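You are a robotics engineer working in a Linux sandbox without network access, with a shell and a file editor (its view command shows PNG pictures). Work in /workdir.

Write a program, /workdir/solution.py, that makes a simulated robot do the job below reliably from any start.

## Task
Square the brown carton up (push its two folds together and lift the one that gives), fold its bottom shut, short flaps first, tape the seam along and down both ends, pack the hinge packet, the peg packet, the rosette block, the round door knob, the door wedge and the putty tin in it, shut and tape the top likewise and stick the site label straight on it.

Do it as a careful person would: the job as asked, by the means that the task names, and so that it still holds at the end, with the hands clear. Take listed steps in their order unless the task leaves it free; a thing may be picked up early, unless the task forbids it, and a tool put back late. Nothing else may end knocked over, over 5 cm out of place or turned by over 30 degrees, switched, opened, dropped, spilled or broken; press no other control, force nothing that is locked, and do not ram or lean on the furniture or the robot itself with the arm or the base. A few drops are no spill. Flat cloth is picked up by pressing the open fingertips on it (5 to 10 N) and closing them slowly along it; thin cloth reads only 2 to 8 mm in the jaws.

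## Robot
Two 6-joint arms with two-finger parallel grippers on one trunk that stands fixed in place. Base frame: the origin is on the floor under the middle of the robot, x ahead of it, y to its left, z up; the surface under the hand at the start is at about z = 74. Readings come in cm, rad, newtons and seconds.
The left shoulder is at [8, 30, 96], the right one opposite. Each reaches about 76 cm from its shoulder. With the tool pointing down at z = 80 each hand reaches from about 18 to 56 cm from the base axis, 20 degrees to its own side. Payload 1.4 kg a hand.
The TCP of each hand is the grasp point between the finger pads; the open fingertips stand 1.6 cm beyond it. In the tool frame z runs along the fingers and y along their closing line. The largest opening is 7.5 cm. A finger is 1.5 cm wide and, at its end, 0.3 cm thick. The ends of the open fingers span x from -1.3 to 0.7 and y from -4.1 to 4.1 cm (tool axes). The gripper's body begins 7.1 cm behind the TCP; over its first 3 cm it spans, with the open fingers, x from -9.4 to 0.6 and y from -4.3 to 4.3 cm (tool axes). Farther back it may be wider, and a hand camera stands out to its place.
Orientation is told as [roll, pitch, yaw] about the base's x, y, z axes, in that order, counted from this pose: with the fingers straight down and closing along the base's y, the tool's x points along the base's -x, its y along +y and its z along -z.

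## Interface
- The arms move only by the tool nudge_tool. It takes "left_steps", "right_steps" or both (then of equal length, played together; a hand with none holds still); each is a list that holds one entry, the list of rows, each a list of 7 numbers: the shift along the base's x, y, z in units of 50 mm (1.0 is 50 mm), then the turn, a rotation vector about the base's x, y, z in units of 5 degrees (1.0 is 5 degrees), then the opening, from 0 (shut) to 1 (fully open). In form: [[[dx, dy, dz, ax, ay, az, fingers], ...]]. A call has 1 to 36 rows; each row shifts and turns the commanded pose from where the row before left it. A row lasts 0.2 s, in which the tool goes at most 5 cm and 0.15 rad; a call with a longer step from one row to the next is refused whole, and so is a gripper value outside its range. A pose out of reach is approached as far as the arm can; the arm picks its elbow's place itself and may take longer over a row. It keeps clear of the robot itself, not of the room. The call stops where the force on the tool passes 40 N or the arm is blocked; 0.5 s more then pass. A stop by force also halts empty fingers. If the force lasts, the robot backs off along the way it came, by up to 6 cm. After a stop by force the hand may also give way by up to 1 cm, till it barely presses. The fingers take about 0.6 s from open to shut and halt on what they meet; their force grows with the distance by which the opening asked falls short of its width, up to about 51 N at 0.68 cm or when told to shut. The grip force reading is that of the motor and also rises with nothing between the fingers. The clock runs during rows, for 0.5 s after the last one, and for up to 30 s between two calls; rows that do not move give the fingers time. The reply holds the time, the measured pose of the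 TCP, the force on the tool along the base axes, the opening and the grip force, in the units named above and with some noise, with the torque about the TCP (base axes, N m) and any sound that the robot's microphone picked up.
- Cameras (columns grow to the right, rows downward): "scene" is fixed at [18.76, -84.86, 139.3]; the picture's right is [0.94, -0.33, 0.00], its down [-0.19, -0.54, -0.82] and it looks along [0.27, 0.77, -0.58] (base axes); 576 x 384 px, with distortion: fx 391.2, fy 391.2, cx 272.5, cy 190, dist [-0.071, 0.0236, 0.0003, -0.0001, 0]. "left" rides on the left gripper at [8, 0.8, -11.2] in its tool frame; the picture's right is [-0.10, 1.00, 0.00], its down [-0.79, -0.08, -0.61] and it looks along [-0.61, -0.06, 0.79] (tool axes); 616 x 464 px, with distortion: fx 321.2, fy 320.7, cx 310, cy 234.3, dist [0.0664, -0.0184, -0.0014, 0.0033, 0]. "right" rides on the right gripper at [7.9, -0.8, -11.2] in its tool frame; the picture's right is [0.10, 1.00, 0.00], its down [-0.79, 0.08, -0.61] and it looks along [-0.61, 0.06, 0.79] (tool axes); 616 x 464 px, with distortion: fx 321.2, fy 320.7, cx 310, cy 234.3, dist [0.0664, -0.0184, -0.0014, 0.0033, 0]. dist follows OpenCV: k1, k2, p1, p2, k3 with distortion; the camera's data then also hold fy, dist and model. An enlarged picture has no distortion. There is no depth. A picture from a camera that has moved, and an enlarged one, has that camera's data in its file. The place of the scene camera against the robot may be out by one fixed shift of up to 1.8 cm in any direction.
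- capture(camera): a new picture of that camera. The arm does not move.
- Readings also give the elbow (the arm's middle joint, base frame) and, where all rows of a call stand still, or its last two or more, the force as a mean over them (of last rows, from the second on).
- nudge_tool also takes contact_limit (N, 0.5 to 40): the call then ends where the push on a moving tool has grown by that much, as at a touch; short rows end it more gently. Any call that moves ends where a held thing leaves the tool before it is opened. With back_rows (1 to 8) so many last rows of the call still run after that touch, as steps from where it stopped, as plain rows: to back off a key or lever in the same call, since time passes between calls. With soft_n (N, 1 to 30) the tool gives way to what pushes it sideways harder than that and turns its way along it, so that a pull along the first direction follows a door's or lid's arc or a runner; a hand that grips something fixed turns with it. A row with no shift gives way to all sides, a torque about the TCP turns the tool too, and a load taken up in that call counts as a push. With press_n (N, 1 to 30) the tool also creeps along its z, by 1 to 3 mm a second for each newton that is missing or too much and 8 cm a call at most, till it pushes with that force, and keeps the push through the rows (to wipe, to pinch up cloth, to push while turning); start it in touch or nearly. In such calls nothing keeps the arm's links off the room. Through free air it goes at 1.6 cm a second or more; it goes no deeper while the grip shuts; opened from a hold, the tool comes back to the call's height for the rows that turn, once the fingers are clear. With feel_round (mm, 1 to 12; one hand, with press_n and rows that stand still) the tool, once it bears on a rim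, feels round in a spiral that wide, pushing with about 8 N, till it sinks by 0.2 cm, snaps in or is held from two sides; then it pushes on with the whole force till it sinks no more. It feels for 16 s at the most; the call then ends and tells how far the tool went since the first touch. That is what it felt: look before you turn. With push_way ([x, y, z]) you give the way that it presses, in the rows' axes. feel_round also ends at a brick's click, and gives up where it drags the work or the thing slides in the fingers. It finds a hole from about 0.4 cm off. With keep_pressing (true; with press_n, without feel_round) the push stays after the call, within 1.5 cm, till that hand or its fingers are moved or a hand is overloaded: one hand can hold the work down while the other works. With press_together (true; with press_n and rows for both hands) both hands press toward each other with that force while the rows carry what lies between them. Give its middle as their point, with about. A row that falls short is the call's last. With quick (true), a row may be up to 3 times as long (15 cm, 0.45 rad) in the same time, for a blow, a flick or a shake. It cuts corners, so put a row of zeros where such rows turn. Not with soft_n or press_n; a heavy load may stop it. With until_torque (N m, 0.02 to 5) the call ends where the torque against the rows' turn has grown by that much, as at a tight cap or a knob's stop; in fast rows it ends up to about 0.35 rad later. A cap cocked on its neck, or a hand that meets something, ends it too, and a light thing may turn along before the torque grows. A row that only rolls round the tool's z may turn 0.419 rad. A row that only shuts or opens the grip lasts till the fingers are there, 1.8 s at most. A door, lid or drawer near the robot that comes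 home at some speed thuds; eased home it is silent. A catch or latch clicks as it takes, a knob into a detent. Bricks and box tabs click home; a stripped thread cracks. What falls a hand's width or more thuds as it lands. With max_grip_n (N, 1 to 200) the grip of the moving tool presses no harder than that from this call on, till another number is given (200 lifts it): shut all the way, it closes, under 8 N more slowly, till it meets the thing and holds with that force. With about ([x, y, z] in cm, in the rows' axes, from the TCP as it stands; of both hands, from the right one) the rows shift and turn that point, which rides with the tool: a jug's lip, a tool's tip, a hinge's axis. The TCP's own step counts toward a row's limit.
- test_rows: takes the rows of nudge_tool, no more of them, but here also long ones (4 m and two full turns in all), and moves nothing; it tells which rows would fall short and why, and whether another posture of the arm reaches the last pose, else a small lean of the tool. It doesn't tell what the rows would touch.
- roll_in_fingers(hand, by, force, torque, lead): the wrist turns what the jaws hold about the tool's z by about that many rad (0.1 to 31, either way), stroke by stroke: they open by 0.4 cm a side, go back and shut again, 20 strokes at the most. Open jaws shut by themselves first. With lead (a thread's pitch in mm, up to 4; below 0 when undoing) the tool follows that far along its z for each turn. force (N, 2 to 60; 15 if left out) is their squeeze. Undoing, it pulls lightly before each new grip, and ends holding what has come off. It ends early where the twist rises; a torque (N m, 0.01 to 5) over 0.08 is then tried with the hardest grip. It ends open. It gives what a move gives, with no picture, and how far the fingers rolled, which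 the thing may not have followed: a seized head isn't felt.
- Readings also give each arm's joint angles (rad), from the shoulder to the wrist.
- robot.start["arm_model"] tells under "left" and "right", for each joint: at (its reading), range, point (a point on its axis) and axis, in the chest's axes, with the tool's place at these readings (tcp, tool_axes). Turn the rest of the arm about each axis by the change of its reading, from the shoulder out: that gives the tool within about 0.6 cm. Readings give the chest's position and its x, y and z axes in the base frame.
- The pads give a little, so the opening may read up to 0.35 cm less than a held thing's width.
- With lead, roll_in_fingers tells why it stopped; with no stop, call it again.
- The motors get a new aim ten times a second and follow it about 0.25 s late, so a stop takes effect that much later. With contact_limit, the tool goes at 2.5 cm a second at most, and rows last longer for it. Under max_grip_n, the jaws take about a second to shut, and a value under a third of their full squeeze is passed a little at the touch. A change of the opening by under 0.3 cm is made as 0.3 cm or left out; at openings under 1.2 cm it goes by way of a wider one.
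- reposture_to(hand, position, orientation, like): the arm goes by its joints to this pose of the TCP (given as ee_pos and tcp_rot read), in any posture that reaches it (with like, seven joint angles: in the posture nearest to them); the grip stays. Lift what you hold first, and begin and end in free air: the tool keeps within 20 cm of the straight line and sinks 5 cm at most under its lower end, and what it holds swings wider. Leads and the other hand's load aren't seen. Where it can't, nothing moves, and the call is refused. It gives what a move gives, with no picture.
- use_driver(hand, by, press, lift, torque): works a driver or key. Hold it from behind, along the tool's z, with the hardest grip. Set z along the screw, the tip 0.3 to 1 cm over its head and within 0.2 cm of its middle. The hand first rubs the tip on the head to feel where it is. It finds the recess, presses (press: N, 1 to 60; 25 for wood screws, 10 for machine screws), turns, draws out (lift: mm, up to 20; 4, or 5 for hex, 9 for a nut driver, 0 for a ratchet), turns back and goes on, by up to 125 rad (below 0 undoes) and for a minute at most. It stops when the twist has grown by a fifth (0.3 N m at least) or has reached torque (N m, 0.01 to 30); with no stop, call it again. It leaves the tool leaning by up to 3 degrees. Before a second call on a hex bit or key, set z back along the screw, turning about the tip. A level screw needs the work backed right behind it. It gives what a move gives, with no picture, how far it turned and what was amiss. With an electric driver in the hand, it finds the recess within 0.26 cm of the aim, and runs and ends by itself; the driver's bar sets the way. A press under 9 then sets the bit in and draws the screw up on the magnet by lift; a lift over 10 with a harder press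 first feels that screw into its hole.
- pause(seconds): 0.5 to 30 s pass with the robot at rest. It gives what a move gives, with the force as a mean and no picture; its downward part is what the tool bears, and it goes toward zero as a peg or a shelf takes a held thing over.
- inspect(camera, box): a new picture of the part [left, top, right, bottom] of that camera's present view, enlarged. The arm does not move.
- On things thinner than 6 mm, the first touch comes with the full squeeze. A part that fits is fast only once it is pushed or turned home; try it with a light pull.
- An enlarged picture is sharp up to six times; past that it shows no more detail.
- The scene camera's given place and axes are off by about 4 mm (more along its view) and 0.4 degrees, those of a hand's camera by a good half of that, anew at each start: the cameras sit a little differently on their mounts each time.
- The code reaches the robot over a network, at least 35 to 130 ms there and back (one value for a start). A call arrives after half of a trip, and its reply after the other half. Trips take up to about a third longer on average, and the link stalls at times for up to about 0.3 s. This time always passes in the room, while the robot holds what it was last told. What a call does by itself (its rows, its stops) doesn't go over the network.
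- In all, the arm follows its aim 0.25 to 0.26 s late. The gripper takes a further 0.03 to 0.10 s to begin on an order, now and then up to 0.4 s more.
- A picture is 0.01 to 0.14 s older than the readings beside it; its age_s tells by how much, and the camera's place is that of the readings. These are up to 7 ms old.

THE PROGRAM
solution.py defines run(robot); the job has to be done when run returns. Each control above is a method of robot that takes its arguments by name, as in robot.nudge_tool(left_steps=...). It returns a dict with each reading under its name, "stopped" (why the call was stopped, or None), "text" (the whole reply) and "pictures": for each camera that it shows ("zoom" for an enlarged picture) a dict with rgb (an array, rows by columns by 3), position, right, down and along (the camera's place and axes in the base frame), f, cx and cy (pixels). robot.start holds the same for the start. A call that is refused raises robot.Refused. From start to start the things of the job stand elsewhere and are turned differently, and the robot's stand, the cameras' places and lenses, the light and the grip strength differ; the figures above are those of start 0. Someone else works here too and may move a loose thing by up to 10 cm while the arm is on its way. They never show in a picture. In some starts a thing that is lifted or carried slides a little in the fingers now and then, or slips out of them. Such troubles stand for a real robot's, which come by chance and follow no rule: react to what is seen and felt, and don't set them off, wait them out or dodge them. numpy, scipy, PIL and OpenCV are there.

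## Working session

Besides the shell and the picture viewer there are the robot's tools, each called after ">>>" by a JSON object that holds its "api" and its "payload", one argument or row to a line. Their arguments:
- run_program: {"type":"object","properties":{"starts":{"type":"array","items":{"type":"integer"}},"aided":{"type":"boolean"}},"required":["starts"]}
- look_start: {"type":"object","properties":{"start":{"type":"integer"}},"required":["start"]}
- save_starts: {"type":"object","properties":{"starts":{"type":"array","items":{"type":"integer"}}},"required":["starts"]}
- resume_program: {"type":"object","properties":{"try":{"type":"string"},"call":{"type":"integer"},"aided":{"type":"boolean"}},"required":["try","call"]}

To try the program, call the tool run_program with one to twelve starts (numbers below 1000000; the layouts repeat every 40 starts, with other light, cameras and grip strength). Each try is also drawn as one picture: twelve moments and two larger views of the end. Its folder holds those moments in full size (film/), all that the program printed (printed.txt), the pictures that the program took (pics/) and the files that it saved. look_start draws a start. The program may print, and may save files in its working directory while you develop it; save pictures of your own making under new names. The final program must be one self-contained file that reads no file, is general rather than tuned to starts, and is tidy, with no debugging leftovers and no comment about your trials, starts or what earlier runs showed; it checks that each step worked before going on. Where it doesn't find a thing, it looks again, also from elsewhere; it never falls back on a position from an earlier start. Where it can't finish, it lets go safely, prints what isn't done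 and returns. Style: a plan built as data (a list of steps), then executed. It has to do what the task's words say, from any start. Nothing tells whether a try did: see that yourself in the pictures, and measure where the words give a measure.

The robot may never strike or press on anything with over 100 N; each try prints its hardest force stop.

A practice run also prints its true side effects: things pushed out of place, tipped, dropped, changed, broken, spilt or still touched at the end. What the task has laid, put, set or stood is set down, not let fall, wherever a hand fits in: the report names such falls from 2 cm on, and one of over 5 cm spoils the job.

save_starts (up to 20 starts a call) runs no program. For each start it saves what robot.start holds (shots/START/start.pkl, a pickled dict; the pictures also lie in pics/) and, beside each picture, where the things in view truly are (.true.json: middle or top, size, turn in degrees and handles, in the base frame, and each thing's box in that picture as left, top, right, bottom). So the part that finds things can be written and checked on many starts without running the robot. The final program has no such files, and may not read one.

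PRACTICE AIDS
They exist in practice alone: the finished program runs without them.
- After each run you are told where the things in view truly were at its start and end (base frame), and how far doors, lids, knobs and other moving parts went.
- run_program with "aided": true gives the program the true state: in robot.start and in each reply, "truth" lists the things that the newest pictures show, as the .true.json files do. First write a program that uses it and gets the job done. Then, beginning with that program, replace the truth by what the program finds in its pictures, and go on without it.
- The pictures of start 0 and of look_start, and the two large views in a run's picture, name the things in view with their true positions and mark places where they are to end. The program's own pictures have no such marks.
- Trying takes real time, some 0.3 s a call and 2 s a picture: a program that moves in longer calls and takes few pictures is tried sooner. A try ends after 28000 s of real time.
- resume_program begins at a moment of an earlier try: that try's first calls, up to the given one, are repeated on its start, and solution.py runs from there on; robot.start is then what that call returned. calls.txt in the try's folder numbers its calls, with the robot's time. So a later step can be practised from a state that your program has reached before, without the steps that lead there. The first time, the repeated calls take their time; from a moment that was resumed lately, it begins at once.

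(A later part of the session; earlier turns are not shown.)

```bash
cd /workdir && cat src/i_label.py; sed -n '/^SURVEY/,$p' src/b_calib.py | head -40; sed -n 1,39p dev/dry.py | cut -c1-220; sed -n 63,90p dev/dry.py | cut -c1-200
```

```text
# ---------------------------------------------------------------- the label

class Label:
    """The label, running from one end along a heading; it slopes down by an angle, and by its curl more at the far end."""

    def __init__(self, end, yaw, slope=0.0, curl=0.0):
        self.end, self.yaw, self.slope, self.curl = end, yaw, slope, curl
        angles = slope + curl * vec(0, 0.55, 0.85, 1)[:, None]
        self.spine = end + np.cumsum([NONE, *(2.85 * (cos(angles) * (turn(Z, yaw) @ X) - sin(angles) * Z))], 0)
        self.centre = self.spine[2]

    def varied(self, change):
        end = self.end + vec(*change[:2], 0) + change[4] / 10 * unit(self.spine[1] - self.end)
        return Label(end, self.yaw + change[2], self.slope + change[3], self.curl)

    def shape(self):
        left, right = (self.spine + side * turn(Z, self.yaw) @ Y for side in (3.8, -3.8))
        rim = np.vstack([left, right[::-1]])
        return np.stack([left[:-1], left[1:], right[1:], right[:-1]], 1), np.stack([rim, np.roll(rim, -1, 0)], 1), np.array(['white'] * 4)


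def label_grip(yaw, tilt, aside):
    """Tool axes for holding the end of a label that runs along a heading, with that end bent up by the tilt."""
    F = turn(Z, yaw) @ turn(Y, tilt)
    return frame(F @ vec(cos(aside), sin(aside), 0), F @ Z)


def lower_tip(p, R, opening):
    """The waypoint with the tip of the lower finger at p."""
    return tip(p + opening / 2 * R[:, 1], R), R, opening / 7.5


def held_label(tips, yaw, tilt):
    return Label(tips - 1.8 * turn(Z, yaw) @ turn(Y, tilt) @ X, yaw, tilt, 18)


def take_label(bot):
    """Slips a finger under the end of the label that stands out from the feeder, pinches it and peels the label off."""
    def stages(tilt, aside):
        feeder = bot.things['feeder']
        ahead, R = feeder.axes[:, 0], label_grip(feeder.yaw, tilt, aside)
        end = level(feeder.centre - 6.7 * ahead, TABLE + 7.5)
        below = (1.5 * sin(tilt) + 0.5 * cos(tilt)) * Z
        offsets = -1.5 * ahead - below, 1.5 * cos(tilt) * ahead - below, 1.5 * ahead + 0.2 * Z
        return [lower_tip(end + offset, R, 2.6 / cos(tilt)) for offset in offsets]

    def merit(grip):
        return min(1.0, *(clearance(bot, 'right', (p, R), 7.5 * opening, blocks_of(bot, 'feeder')) for p, R, opening in stages(*grip)))

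    feeder = find(bot, 'feeder', hands=['right'])
    tilt, aside = max([(tilt, aside) for tilt in range(25, 70, 5) for aside in (0, 15)], key=merit)
    way, ahead = stages(tilt, aside), feeder.axes[:, 0]
    p, R, opening = way[-1]
    travel(bot, right=(way[0][0] + 4 * Z, R, opening))
    bot.known['target'] = 'feeder'
    bot.go('right', way[0], step=1.5, settle=2)
    spy_label(bot, 'before')
    bot.go('right', *way[1:], step=0.5, rest=1)
    spy_label(bot, 'under')
    bot.go('right', *[(p - 3.75 * opening * share * R[:, 1], R, opening * (1 - share)) for share in (0.25, 0.5, 0.75, 1)], rest=3)
    spy_label(bot, 'pinched')
    p = bot.right.aim[0]
    bot.go('right', (p + 3.6 * ahead + 7.7 * Z,), (p + 3.6 * ahead + 14 * Z,), step=0.8)
    spy_label(bot, 'off')
    rim = held_label(p + 1.6 * R[:, 2], feeder.yaw, tilt).shape()[1][:, 0]
    bot.right.held, bot.known['label grip'] = balls((rim - p) @ R, 1.5), aside


def sight_label(bot, expected, spread):
    """Fits the label and the carton to the same pictures, from the left end; returns both."""
    views = []
    for slope, distance in ((48, 32), (58, 30), (40, 36)):
        travel(bot, left=(*eyeing(expected.centre, expected.yaw - 180, slope, distance), 1))
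        views.append(bot.look('left'))
        label, merit = fit(expected, views, spread)
        box, shown = fit(bot.things['carton'], views, [1, 1, 3], [label])
        note('   label', merit, merit.parts, (label.end - expected.end).round(1), label.yaw - expected.yaw, label.slope - expected.slope, '| box', shown, shown.parts, box.place - bot.things['carton'].place, box.yaw - bot.things['carton'].yaw)
        if merit > 0:
            return label, box if shown > 0 else bot.things['carton']
    raise Trouble('the label is not where it should be')


def over_label(label, distance, opening, up, push=0.0):
    """The waypoint with the left fingertips over a flat label, so far from its right end."""
    along = turn(Z, label.yaw) @ X
    R = end_on(along, 25)
    return tip(label.end + distance * along + up * Z, R), R, opening / 7.5, -push * Z


def dab(bot, label, distances, opening):
    """Presses the label down spot by spot: fingertips do not slide on it."""
    travel(bot, left=over_label(label, distances[0], opening, 3)[:3])
    bot.go('left', *[over_label(label, distance, opening, up, push) for distance in distances
                     for up, push in ((1.4, 0), (0, 0), (0, 10), (0, 10), (0, 0), (1.4, 0))], step=1.4)


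def label_place(box):
    return Label(box.centre + (WALL + CARD) * Z - box.axes @ vec(3.9, 5.7, 0), box.yaw + 90)


def lay_label(bot):
    """Lays the label on the near half of the top, free end first. The left fingers hold it while the right ones
    draw off its glue."""
    goal = label_place(find(bot, 'carton', hands=['left']))
    R, label = label_grip(goal.yaw, 35, bot.known['label grip']), held_label(NONE, goal.yaw, 35)
    travel(bot, right=(tip(goal.spine[-1] - label.spine[-1] + 2.8 * Z, R), R, 0))
    bot.go('right', bot.right.aim, settle=2)
    tips = bot.right.tips()
    label, box = sight_label(bot, held_label(tips, goal.yaw, 35), [1, 0.3, 5, 4, 10])
    spy_label(bot, 'hover')
    goal = label_place(box)
    F, along = turn(Z, goal.yaw - label.yaw), box.axes[:, 1]
    R, start = F @ R, goal.spine[-1] + F @ (tips - label.spine[-1])
    bot.go('right', (tip(start + 1.8 * Z, R), R), settle=2)
    spy_label(bot, 'over')
    foot = level(start, goal.end[2]) + (goal.spine[-1] - start) @ along * along
    angles = line(np.degrees(np.arcsin(unit(start - foot)[2])), 4, 6)
    way = [foot + norm(start - foot) * (sin(angle) * Z - cos(angle) * along) for angle in angles]
    bot.go('right', *[(tip(p, R),) for p in way], step=0.5, rest=1)
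    spy_label(bot, 'laid')
    dab(bot, goal, (10.2, 8.5, 6.8, 5), 5.5)
    bot.go('left', over_label(goal, 5, 5.5, 0), over_label(goal, 5, 5.5, 0, 12), step=1)
    bot.go('right', lower_tip(way[-1], R, 1.4), rest=3)
    bot.go('right', lower_tip(way[-1] - 5 * along, R, 1.4), step=0.5)
    spy_label(bot, 'drawn')
    bot.right.held, bot.known['label'] = np.zeros((0, 4)), goal
    bot.move([over_label(goal, 5, 5.5, 0), over_label(goal, 5, 5.5, 3)], [lower_tip(way[-1] - 9 * along + 6 * Z, R, 1.4)], step=1.5)


def press_label(bot):
    """Presses the whole label down, then looks whether it lies flat and straight on the top."""
    label, _ = sight_label(bot, bot.known['label'], [1.5, 1.5, 5])
    dab(bot, label, (10.7, 3.5, 2.1, 0.7), 5.5)
    dab(bot, label, line(0.7, 10.7, 7), 1.8)
    spy_label(bot, 'done')
    label, box = sight_label(bot, label, [1, 1, 4])
    require(abs(wrap(label.yaw - box.yaw - 90)) < 6, 'the label is not straight')
    require(box.block().distance(label.shape()[1][:, 0]).max() < 0.3, 'the label is not wholly on the carton')
SURVEY = [(25, 30, 65, 70, 105, 35), (25, -10, 100, 70, 85, 75), (-25, 15, 115, 65, 45, 95), (10, 10, 125, 10, 55, 75),
          (25, 35, 85, 70, 125, -65), (-20, 25, 60, 75, 85, -90), (20, 20, 75, 75, 75, -70),
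          (25, -15, 120, 55, 80, -95), (-20, -5, 125, 40, 90, -45), (-40, 10, 80, 65, 85, -25), (-45, -5, 95, 82, 90, -45)]
REST = (-25, -15, 115, 65, 90, -20)
ASIDE = (-50, -15, 115, 65, 90, -20)


def posture(hand, degrees):
    return chain(hand, np.radians(degrees))[:2]


def to_posture(bot, degrees, opening=1.0):
    bot.both(lambda h: [(*pose, opening) for pose in swing(h, bot.arm[h].aim, posture(h, degrees), 3)],
             step=4.5, turn_step=0.14, rest=1)


def calibrate(bot):
    """Looks over the table from many postures and finds from the pictures what the readings are off by."""
    views = []
    to_posture(bot, REST)
    for degrees in SURVEY:
        to_posture(bot, degrees)
        views += [bot.look(h) for h in HANDS]
    found, agreeing = adjust(views)
    require(agreeing > 150, 'the pictures of the table do not fit together')
    for arm, (offset, mount) in zip(bot.arm.values(), found):
        own = [view for view in views if view.camera == arm.hand]
        arm.offset, arm.mount, arm.table = offset, mount, table_tones(own)
        arm.aim = arm.pose()
        for view in own:
            view.table = arm.table
    bot.known['survey'] = views
    to_posture(bot, REST)
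"""dry run: python3 dev/dry.py exp.py layouts... -> reach margins and gaps per step"""
import sys,glob,pickle,json,os,numpy as np
os.makedirs('/workdir/tmp/dry',exist_ok=True); exp=os.path.abspath(sys.argv[1]); os.chdir('/workdir/tmp/dry')
W=[]
def DRY(b,hand,p,R=None,opening=None):
    if hand is None:
        if W:
            m=min(W,key=lambda w:w[0]); g=min(W,key=lambda w:w[1]); c=min(W,key=lambda w:w[2][0]); out=[]
            if m[0]<-.005: out.append(f'margin {m[0]:.2f} {m[3][0]} {m[4].round()} q={np.degrees(m[5]).round()} L{m[6]}')
            if g[1]<0.5: out.append(f'arms {g[1]:.1f} L{g[6]}')
            if c[2][0]<0.7: out.append(f'{c[2][1]} {c[2][0]:.1f} {c[3][0]} {c[4].round()} L{c[6]}')
            if out: print(f'  {K} {p}:',' | '.join(out))
        W.clear(); b.known['target']=None; return
    q,mg=joints(hand,p,R); B=body(hand,q,7.5*opening); AT[hand]=B; o='left' if hand=='right' else 'right'
    H=np.vstack([B,moved(b.arm[hand].held,p,R)]); f=sys._getframe()
    while f.f_code.co_name in('DRY','solve','move','go','both'): f=f.f_back
    cl=[(room(B[:-3],[PLATFORM]),'platform')]+[(room(H,[t.block()]),n) for n,t in b.things.items() if n!='carton' and not (n==b.known.get('target'))]
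    W.append((mg,gap(B,AT[o]) if o in AT else 9,min(cl),hand,p,q,f'{f.f_code.co_name}:{f.f_lineno-f.f_code.co_firstlineno}'+(f'<{f.f_back.f_code.co_name}' if f.f_code.co_name=='travel' else '')))
AT={}
exec(''.join(open(f).read() for f in sorted(glob.glob('/workdir/src/*.py'))+['/workdir/dev/aid.py','/workdir/dev/truth.py',exp]))
class Fake:
    Refused=Exception
    def __init__(s,k):
        s.start=pickle.load(open(f'/workdir/shots/{k}/start.pkl','rb')); s.r={k:v for k,v in s.start.items() if k!='pictures'}; s.r.update(text='',stopped=None); T={}
        for c in('scene','left','right'):
            for t in json.load(open(f'/workdir/shots/{k}/pics/000_{c}.true.json'))['things']: T[t['name']]=t
        for d in sorted(glob.glob(f'/workdir/runs/*_start{k}/views.pkl'))[:1]:
            for v in pickle.load(open(d,'rb'))['views'][:22]: T.update({n:t for n,t in v['truth'].items() if n not in T})
        if 'label feeder' not in T:
            l=T['site label']; T['label feeder']=dict(l,name='label feeder',centre=vec(*l['centre'])+2.6*turn(Z,l['yaw']+90)@X)
        if 'blue tape gun' not in T: T['blue tape gun']=dict(name='blue tape gun',centre=[T['brown carton']['centre'][0]+3,T['brown carton']['centre'][1]-39,76.9],yaw=0,foot_top_z=[74])
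        s.start['truth']=list(T.values()); s.pose={h:read_pose(s.r,h) for h in HANDS}
    def nudge_tool(s,**k):
        for h in HANDS:
            for row in k.get(h+'_steps',[[]])[0]:
                p,R=s.pose[h]; s.pose[h]=(p+5*vec(*row[:3]),spin(np.radians(5*vec(*row[3:6])))@R); s.r[h+'_opening']=max(row[6]*7.5,.27)
            s.r[h+'_ee_pos']=s.pose[h][0]; s.r[h+'_tcp_rot']=Rotation.from_matrix(s.pose[h][1]@DOWN).as_euler('xyz')
        s.r['t']+=.5+.2*max(len(k.get(h+'_steps',[[]])[0]) for h in HANDS); return dict(s.r)
    def pause(s,seconds): s.r['t']+=seconds; return dict(s.r)
Bot.settle=lambda *a:None
for K in (map(int,sys.argv[2:]) if sys.argv[2:] else range(20)):
    AT.clear(); W.clear(); f=Fake(K); run(f)
print('t',round(f.r['t']))
```

```bash
cd /workdir && wc -l src/*.py dev/*.py dev/*.sh && cat dev/x2.py && cat dev/aid.py && cat dev/b.sh
```

```text
   340 src/a_base.py
   208 src/b_calib.py
   275 src/c_room.py
   139 src/d_fit.py
   181 src/d_see.py
   301 src/e_carton.py
    62 src/f_turn.py
   258 src/g_tape.py
   211 src/h_pack.py
   140 src/i_label.py
    75 dev/aid.py
    69 dev/ba.py
    41 dev/bb.py
    58 dev/bc.py
    27 dev/c1.py
    19 dev/cal_test.py
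    40 dev/col.py
    66 dev/dry.py
    21 dev/dv.py
    19 dev/e1.py
    19 dev/e10.py
    15 dev/e11.py
    33 dev/e12.py
     8 dev/e13.py
    23 dev/e14.py
    32 dev/e2.py
    25 dev/e3.py
    37 dev/e4.py
    29 dev/e5.py
    31 dev/e6.py
    22 dev/e7.py
     4 dev/e8.py
    19 dev/e9.py
    10 dev/ed.py
    17 dev/geo.py
    25 dev/lay.py
    17 dev/lays.py
   452 dev/lib.py
    53 dev/off.py
     7 dev/r.py
    96 dev/s1.py
    39 dev/s2.py
    30 dev/s3.py
    31 dev/s3_old.py
    37 dev/sq.py
    35 dev/sq2.py
    52 dev/t1.py
    23 dev/tn.py
    87 dev/truth.py
     1 dev/x1.py
     3 dev/x2.py
    11 dev/x3.py
    18 dev/x4.py
    21 dev/x5.py
     2 dev/b.sh
     2 dev/c.sh
     2 dev/d.sh
     3 dev/l.sh
     2 dev/last.sh
     2 dev/mk.sh
    13 dev/p.sh
     2 dev/s.sh
     3 dev/t.sh
     3 dev/v.sh
  3946 total
STRIP = [(take_gun, REVERSED), (lay_tape,), (cut_tape,), (lay_gun_by,)]
SEAM = [(fold_long_flaps,), *STRIP, (turn_round,), (hold_down,), *STRIP]
def run(robot): dev_play(robot, [(calibrate,), (take_stock,), (park_gun,), (clear_work_place,), (bring_carton,), (square_up,), (stand_up,), (true_up,), (fold_short_flaps, 153, 3), *SEAM, (lay_over,), (stand_up,), *[(pack_one,)] * 6, (fold_short_flaps, 138, 30), *SEAM, (take_label,), (lay_label,), (press_label,), (make_room_for_gun,), (return_gun,)])


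# ================================================================ DEV ONLY
import builtins, copy, glob, pickle, time, traceback
np.set_printoptions(precision=2, suppress=True, linewidth=170, legacy='1.25')
DRY = globals().get('DRY', False)
LOG = open('log.txt', 'w')
import sys, types
SOL = sys.modules['sol'] = types.ModuleType('sol')
for _c in (Thing, Carton): _c.__module__ = 'sol'; setattr(SOL, _c.__name__, _c)
def note(*a):
    builtins.print(*[round(float(v), 2) if isinstance(v, (float, np.floating)) else v for v in a], file=LOG, flush=True)
class Proxy:
    def __init__(s, robot):
        s.robot, s.start, s.Refused = robot, robot.start, robot.Refused
        s.truth, s.fresh, s.calls, s.last, s.t, s.reply = {}, {}, 0, 0, robot.start['t'], robot.start
        s.take(robot.start)
    def take(s, r):
        if r.get('truth'):
            s.fresh = {t['name']: t for t in r['truth']}; s.truth.update(s.fresh)
        if 'left_ee_pos' in r:
            s.t, s.last, s.reply = r['t'], s.calls, r
            odd = [l for l in r['text'].split('\n') if l and not l.startswith(('t:', 'left_', 'right_', 'chest', 'stops so far', 'left joints allow', 'right joints allow'))]
            if odd: note('   !! t=%.0f' % s.t, ' | '.join(odd)[:240], '||', r['stopped'] or '')
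        return r
    def __getattr__(s, name):
        def call(**k):
            s.calls += 1
            return s.take(getattr(s.robot, name)(**k))
        return call
VIEWS = []
class DevBot(Bot):
    def look(b, camera):
        v = Bot.look(b, camera)
        v.truth, v.t, v.tag, v.sum = b.robot.fresh, b.robot.t, b.known.get('tag'), int(v.rgb.sum())
        VIEWS.append(v)
        for old in VIEWS[22:-8]: old.maps = {}
        return v
    def solve(b, hand, p, R, opening):
        if DRY: DRY(b, hand, p, R, opening)
        return Bot.solve(b, hand, p, R, opening) if not DRY else joints(hand, p, R)[0]
def show(b, tag='', hands=HANDS):
    if DRY: return
    for h in hands:
        a = b.arm[h]; p, R = a.pose(); r = b.robot.reply
        note(f"[{tag}] t={b.robot.t:.0f} {h[0]} p={p.round(1)} dp={(p - a.aim[0]).round(1)} dR={np.degrees(rotvec(R @ a.aim[1].T)).round(0)} P={a.felt().round(1)} op={a.opening} q={np.degrees(a.angles()).round().astype(int)} lag={np.degrees(joints(h, *a.sent)[0] + a.offset - a.angles()).round().astype(int)}")
def light(v):
    w = copy.copy(v); w.rgb = w.free = w.maps = None; w.shape = v.rgb.shape if v.rgb is not None else v.shape
    return w.__dict__
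def dev_play(robot, plan):
    P = Proxy(robot); b = DevBot(P); first = 0; snaps = {}
    if P.t > .2:
        found = [(abs(t - P.t) + sum(norm(v['at'][h] - b.arm[h].read_at[0]) for h in HANDS), -i, t, f)
                 for i, f in enumerate(sorted(glob.glob('/workdir/runs/*/index.pkl'))) for t, v in pickle.load(open(f, 'rb')).items()]
        gap, _, t, f = min(found); S = pickle.load(open(f.replace('index', 'state'), 'rb'))[t]
        note('resumed', f, t, gap, S['name'])
        for h in HANDS: b.arm[h].__dict__.update(S['arms'][h])
        b.known, first, P.calls, P.truth = S['known'], S['k'] + 1, S['call'], {**S['truth'], **P.truth}
        b.things = S['things']
        first = globals().get('FIRST', first)
    try:
        for k, (step, *args) in list(enumerate(plan))[first:]:
            b.known['tag'] = step.__name__; t0 = time.process_time()
            step(b, *args)
            note(f'== {k} {step.__name__} t={P.t:.1f} call={P.last} cpu={time.process_time() - t0:.0f}')
            if DRY: DRY(b, None, step.__name__); continue
            known = {n: v for n, v in b.known.items() if n not in ('survey', 'last views')}
            snaps[P.t] = copy.deepcopy(dict(at={h: b.arm[h].read_at[0] for h in HANDS}, arms={h: b.arm[h].__dict__ for h in HANDS}, known=known, things=b.things, k=k, name=step.__name__, call=P.last, truth=P.truth))
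    except Exception as e:
        note('FAILED in', k, step.__name__, 't=%.0f' % P.t, repr(e), '' if isinstance(e, Trouble) else traceback.format_exc()[-600:], '|', ' < '.join(f'{f.name}:{f.lineno}' for f in traceback.extract_tb(e.__traceback__)[:0:-1]))
        if DRY: builtins.print('FAILED in', step.__name__, traceback.format_exc()[-700:] if not isinstance(e, Trouble) else e)
        else: show(b, 'fail'); P.capture(camera='scene')
    if not DRY:
        pickle.dump(snaps, open('state.pkl', 'wb')); pickle.dump({t: dict(at=v['at']) for t, v in snaps.items()}, open('index.pkl', 'wb'))
        pickle.dump(dict(views=[light(v) for v in VIEWS], truth=P.truth, offset={h: b.arm[h].offset for h in HANDS}), open('views.pkl', 'wb'))
#!/bin/bash
cd /workdir; cat src/*.py dev/aid.py dev/truth.py "$@" > solution.py; python3 -m py_compile solution.py
```

```bash
cd /workdir && cat src/a_base.py
```

```text
"""Makes up a flat carton, packs it, tapes it shut and labels it, with two arms.

Lengths are in cm, angles in degrees (joint angles in rad), forces in N; all in the base frame.
"""
import re
from functools import cache

import cv2
import numpy as np
from scipy.sparse import coo_matrix
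from scipy.sparse.csgraph import connected_components
from scipy.spatial.distance import cdist
from scipy.spatial.transform import Rotation

TABLE = 74.0
HANDS = ('left', 'right')
SIDE = {'left': 1.0, 'right': -1.0}
X, Y, Z = np.eye(3)
NONE = np.zeros(3)
DOWN = np.diag([-1.0, 1.0, -1.0])


class Trouble(Exception):
    """A step did not give what it should."""


def require(condition, message):
    if not condition:
        raise Trouble(message)


# ---------------------------------------------------------------- geometry

def vec(*values):
    return np.array(values, float)


def norm(v):
    return np.linalg.norm(v, axis=-1)


def unit(v):
    return np.asarray(v, float) / norm(v)


def sin(degrees):
    return np.sin(np.radians(degrees))


def cos(degrees):
    return np.cos(np.radians(degrees))


def wrap(degrees, period=360):
    return (degrees + period / 2) % period - period / 2


def heading(v):
    return np.degrees(np.arctan2(v[1], v[0]))


def level(p, z):
    return vec(p[0], p[1], z)


def spin(v):
    """Rotation matrix of a rotation vector."""
    return cv2.Rodrigues(np.asarray(v, float))[0]


def rotvec(R):
    return Rotation.from_matrix(R).as_rotvec()


def turn(axis, degrees):
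    return spin(unit(axis) * np.radians(degrees))


def rpy(roll=0.0, pitch=0.0, yaw=0.0):
    """Tool axes, counted from fingers down; a negative pitch points them ahead."""
    return turn(Z, yaw) @ turn(Y, pitch) @ turn(X, roll) @ DOWN


def frame(z, y):
    x = unit(np.cross(y, z))
    return np.column_stack([x, np.cross(unit(z), x), unit(z)])


def tip(p, R):
    """The TCP for fingertips at p."""
    return p - 1.6 * R[:, 2]


# ---------------------------------------------------------------- the arms

LIMITS = np.array([[-2.58, 3.01], [-1.53, 2.05], [0.04, 3.05], [-1.53, 1.53], [0.04, 3.10], [-2.05, 2.05]])
STIFFNESS = vec(80, 80, 80, 11, 10, 10)
SLACK = vec(0.007, 0.020, 0.017, 0.017, 0.013, 0.013)
WRIST = vec(4.4, 0, 16.63)


def chain(hand, q):
    """Tool position and axes, and each joint's point and axis, at the joint angles q."""
    s = SIDE[hand]
    axes = [-s * Z, Y, Y, Y, s * X, s * Z]
    links = [vec(6, 30 * s, 96), 2 * X, 26.4 * Z, vec(24.5, 0, 6.0), -7.4 * Z, NONE]
    p, R, points, ways = NONE, np.eye(3), [], []
    for link, axis, angle in zip(links, axes, q - vec(0, 0, 1, 1, 1, 0) * np.pi / 2):
        p = p + R @ link
        points.append(p)
        ways.append(R @ axis)
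        R = R @ spin(axis * angle)
    R = R @ DOWN
    return p + R @ WRIST, R, np.array(points), np.array(ways)


def joints(hand, p, R):
    """Joint angles for a tool pose, and their least distance from a limit (below 0: out of reach)."""
    s = SIDE[hand]
    w = p - R @ WRIST - vec(6, 30 * s, 96)
    azimuth = np.arctan2(w[1], w[0])
    L = spin(-azimuth * Z) @ R
    side = np.arcsin(np.clip(L[1, 2], -1, 1))
    pitch = (np.arctan2(-L[2, 2], L[0, 2]) + 2.0) % (2 * np.pi) - 2.0
    M = (spin((pitch - np.pi / 2) * Y) @ spin(side * X)).T @ L @ DOWN
    r, h = np.hypot(w[0], w[1]) - 2 - 7.4 * np.cos(pitch), w[2] + 7.4 * np.sin(pitch)
    d, upper, lower = np.hypot(r, h), 26.4, np.hypot(24.5, 6.0)
    bend = np.arccos(np.clip((d * d - upper ** 2 - lower ** 2) / (2 * upper * lower), -1, 1))
    shoulder = np.arctan2(r, h) - np.arctan2(lower * np.sin(bend), upper + lower * np.cos(bend))
    elbow = bend + np.arctan2(6.0, 24.5)
    q = vec(-s * azimuth, shoulder, elbow, pitch - shoulder - elbow + np.pi / 2, np.pi / 2 + s * side,
            s * np.arctan2(M[1, 0], M[0, 0]))
    return q, min(np.min(q - LIMITS[:, 0]), np.min(LIMITS[:, 1] - q), (upper + lower - d) / 5)


def read_pose(reading, hand):
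    return np.array(reading[hand + '_ee_pos']), rpy(*np.degrees(reading[hand + '_tcp_rot']))


class Arm:
    """One arm: where it is meant to be, and the command that brings its soft joints there."""

    def __init__(self, hand, reading):
        self.hand = hand
        self.offset, self.mount, self.table = np.zeros(6), np.zeros(6), None
        self.point = 1.2 * Z
        self.load = (0.0, NONE)
        self.held = np.zeros((0, 4))
        self.astray = False
        self.grip = min(1.0, reading[hand + '_opening'] / 7.5)
        self.read(reading)
        self.restart()

    def read(self, reading):
        self.read_at = read_pose(reading, self.hand)
        self.opening = reading[self.hand + '_opening']

    def restart(self):
        """After a stop the robot's command is its present pose."""
        self.sent, self.aim = self.read_at, self.pose()
        self.way, self.bias, self.push = np.zeros(6), np.zeros(6), NONE

    def angles(self):
        return joints(self.hand, *self.read_at)[0] + self.offset

    def pose(self):
        return chain(self.hand, self.angles())[:2]

    def tips(self):
        p, R = self.pose()
        return p + 1.6 * R[:, 2]

    def idle(self):
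        """The opening for a way through free air."""
        return 0 if len(self.held) else 1

    def levers(self, q, point):
        p, R, points, axes = chain(self.hand, q)
        return np.cross(axes, p + R @ point - points) / 100

    def felt(self):
        """The hand's push on its work, from how far the joints trail their command."""
        q = self.angles()
        lag = joints(self.hand, *self.sent)[0] + self.offset - q - SLACK * self.way
        torque = STIFFNESS * lag - self.levers(q, self.load[1])[:, 2] * self.load[0]
        weight = 1 / (STIFFNESS * SLACK + 0.2)
        return np.linalg.lstsq(self.levers(q, self.point) * weight[:, None], torque * weight, rcond=None)[0]

    def command(self, q, push):
        """The pose to ask for; where a joint meets its limit, the others keep the work point in place."""
        torque = self.levers(q, self.point) @ push + self.levers(q, self.load[1])[:, 2] * self.load[0]
        wish = q - self.offset + SLACK * self.way + self.bias + torque / STIFFNESS
        held = np.clip(wish, LIMITS[:, 0], LIMITS[:, 1])
        if np.any(held != wish):
            levers = self.levers(q, self.point).T
            held[:3] += np.linalg.lstsq(levers[:, :3], levers @ (wish - held), rcond=0.08)[0]
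        return chain(self.hand, held)[:2]


def swing(hand, start, end, lift=0.0):
    """Waypoints from one pose to another, evenly through the joints."""
    q0, q1 = joints(hand, *start)[0], joints(hand, *end)[0]
    count = int(np.abs(q1 - q0).max() / 0.12) + 1
    way = []
    for share in np.arange(1, count + 1) / count:
        p, R = chain(hand, q0 + (q1 - q0) * share)[:2]
        way.append((p + Z * lift * np.sin(np.pi * share), R))
    return way


def finely(poses, stages):
    """The stages, with as many between them as keep every row within the robot's longest step."""
    fine = []
    for stage in stages:
        steps = [(p - p0, rotvec(R @ R0.T)) for (p0, R0, *_), (p, R, _) in zip(poses, stage)]
        count = max(int(max(norm(shift) / 4.9, norm(angle) / 0.147)) + 1 for shift, angle in steps)
        fine += [[(p - shift * rest, spin(-angle * rest) @ R, opening) for (p, R, opening), (shift, angle) in zip(stage, steps)]
                 for rest in np.arange(count)[::-1] / count]
        poses = stage
    return fine


def rows_of(start, goals):
    return [np.r_[(p - p0) / 5, np.degrees(rotvec(R @ R0.T)) / 5, opening].tolist()
            for (p0, R0, *_), (p, R, opening) in zip([start, *goals], goals)]


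class Bot:
    """The robot, with its readings and pictures put right by what the survey has found."""

    def __init__(self, robot):
        self.robot = robot
        self.arm = {h: Arm(h, robot.start) for h in HANDS}
        self.left, self.right = self.arm['left'], self.arm['right']
        self.heard = ''
        self.known = {}
        self.things = {}

    def take(self, reply):
        for arm in self.arm.values():
            arm.read(reply)
        self.heard += ''.join(re.findall(r'heard:(.*\w)', reply['text']))
        return reply

    def wait(self, seconds):
        self.take(self.robot.pause(seconds=seconds))

    def send(self, goals, **options):
        """Plays (position, axes, opening) goals for each hand; False if a touch or a block has cut them short."""
        arms, todo, mishaps = [self.arm[h] for h in goals], list(zip(*goals.values())), 0
        while todo:
            todo = finely([arm.sent for arm in arms], todo)
            size = int(np.ceil(len(todo) / np.ceil(len(todo) / 36)))
            rows = {arm.hand + '_steps': [rows_of(arm.sent, part)] for arm, part in zip(arms, zip(*todo[:size]))}
            reply = self.take(self.robot.nudge_tool(**rows, **options))
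            short = 'out of reach' in reply['text']
            cut = re.search(r'row (\d+)', reply['stopped'] or reply['text']) if reply['stopped'] or short else None
            size = min(size, int(cut[1])) if cut else size
            for arm, (p, R, opening) in zip(arms, todo[size - 1]):
                arm.sent, arm.grip = arm.read_at if reply['stopped'] else (p, R), opening
                if short and f'{arm.hand} hand out of reach' in reply['text']:
                    arm.sent, arm.astray = arm.command(arm.angles(), arm.push), True
            mishaps += bool(cut)
            if mishaps > 8 or reply['stopped'] and 'left the tool' not in reply['stopped']:
                for arm in arms:
                    arm.restart()
                return False
            todo = todo[size - bool(reply['stopped']):]
        return True

    def move(self, left=None, right=None, step=3.0, turn_step=0.11, rest=0, settle=0, **options):
        """Straight legs through waypoints (position, axes, opening, push); None keeps a value."""
        ways = {h: way for h, way in zip(HANDS, (left, right)) if way is not None}
        goals = {h: [] for h in ways}
        now = {h: (*self.arm[h].aim, self.arm[h].grip, self.arm[h].push) for h in ways}
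        q = {h: joints(h, *self.arm[h].aim)[0] for h in ways}
        for k in range(max(len(way) for way in ways.values())):
            given = {h: (*(way[k] if k < len(way) else ()), *[None] * 4) for h, way in ways.items()}
            to = {h: [old if new is None else new for old, new in zip(now[h], given[h])] for h in ways}
            legs = {h: (to[h][0] - now[h][0], rotvec(to[h][1] @ now[h][1].T), to[h][3] - now[h][3]) for h in ways}
            count = max(int(max(norm(shift) / step, norm(angle) / turn_step, norm(push) / 2.5) - 1e-6) + 1
                        for shift, angle, push in legs.values())
            for h, (shift, angle, push) in legs.items():
                arm = self.arm[h]
                for share in np.arange(1, count + 1) / count:
                    ahead = self.solve(h, now[h][0] + shift * share, spin(angle * share) @ now[h][1], to[h][2])
                    arm.way = np.clip(arm.way + (ahead - q[h]) / 0.002, -1, 1)
                    q[h] = ahead
                    goals[h].append((*arm.command(ahead, now[h][3] + push * share), to[h][2]))
            now = to
        for h in ways:
            goals[h] += goals[h][-1:] * rest
            self.arm[h].aim, self.arm[h].push = tuple(now[h][:2]), now[h][3]
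        done = self.send(goals, **options)
        require(done or 'contact_limit' in options, 'a move was stopped')
        for _ in range(settle if done else 0):
            self.settle(ways)
        return done

    def regain(self):
        """In free air: gives a hand whose command is no longer known exactly a new one."""
        for arm in self.arm.values():
            if arm.astray and not norm(arm.push):
                p, R = arm.sent
                try:
                    self.take(self.robot.reposture_to(hand=arm.hand, position=p.tolist(),
                                                      orientation=Rotation.from_matrix(R @ DOWN).as_euler('xyz').tolist()))
                    arm.astray = False
                except self.robot.Refused:
                    pass

    def solve(self, hand, p, R, opening):
        q, margin = joints(hand, p, R)
        require(margin > -0.12, f'the {hand} hand cannot reach {np.round(p)}')
        return q

    def settle(self, hands):
        """Takes out what friction has left between the aim and the readings."""
        goals = {}
        for h in hands:
            arm = self.arm[h]
            p, R = arm.pose()
            if norm(p - arm.aim[0]) > 0.12 or norm(rotvec(R @ arm.aim[1].T)) > 0.02:
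                q = joints(h, *arm.aim)[0]
                gap = np.clip(q - arm.angles(), -0.05, 0.05)
                off = np.abs(gap) > 0.0015
                arm.bias = arm.bias + off * gap * np.where(gap * arm.way > 0, 0.9, 0.4)
                arm.way = np.where(off, np.sign(gap), arm.way)
                goals[h] = [(*arm.command(q, arm.push), arm.grip)] * 2
        if goals:
            require(self.send(goals), 'a move was stopped')

    def go(self, hand, *way, **options):
        return self.move(**{hand: way}, **options)

    def both(self, way_of, **options):
        return self.move(*(way_of(h) for h in HANDS), **options)

    def look(self, hand):
        return View(hand, self.robot.capture(camera=hand)['pictures'][hand], self.arm)
```

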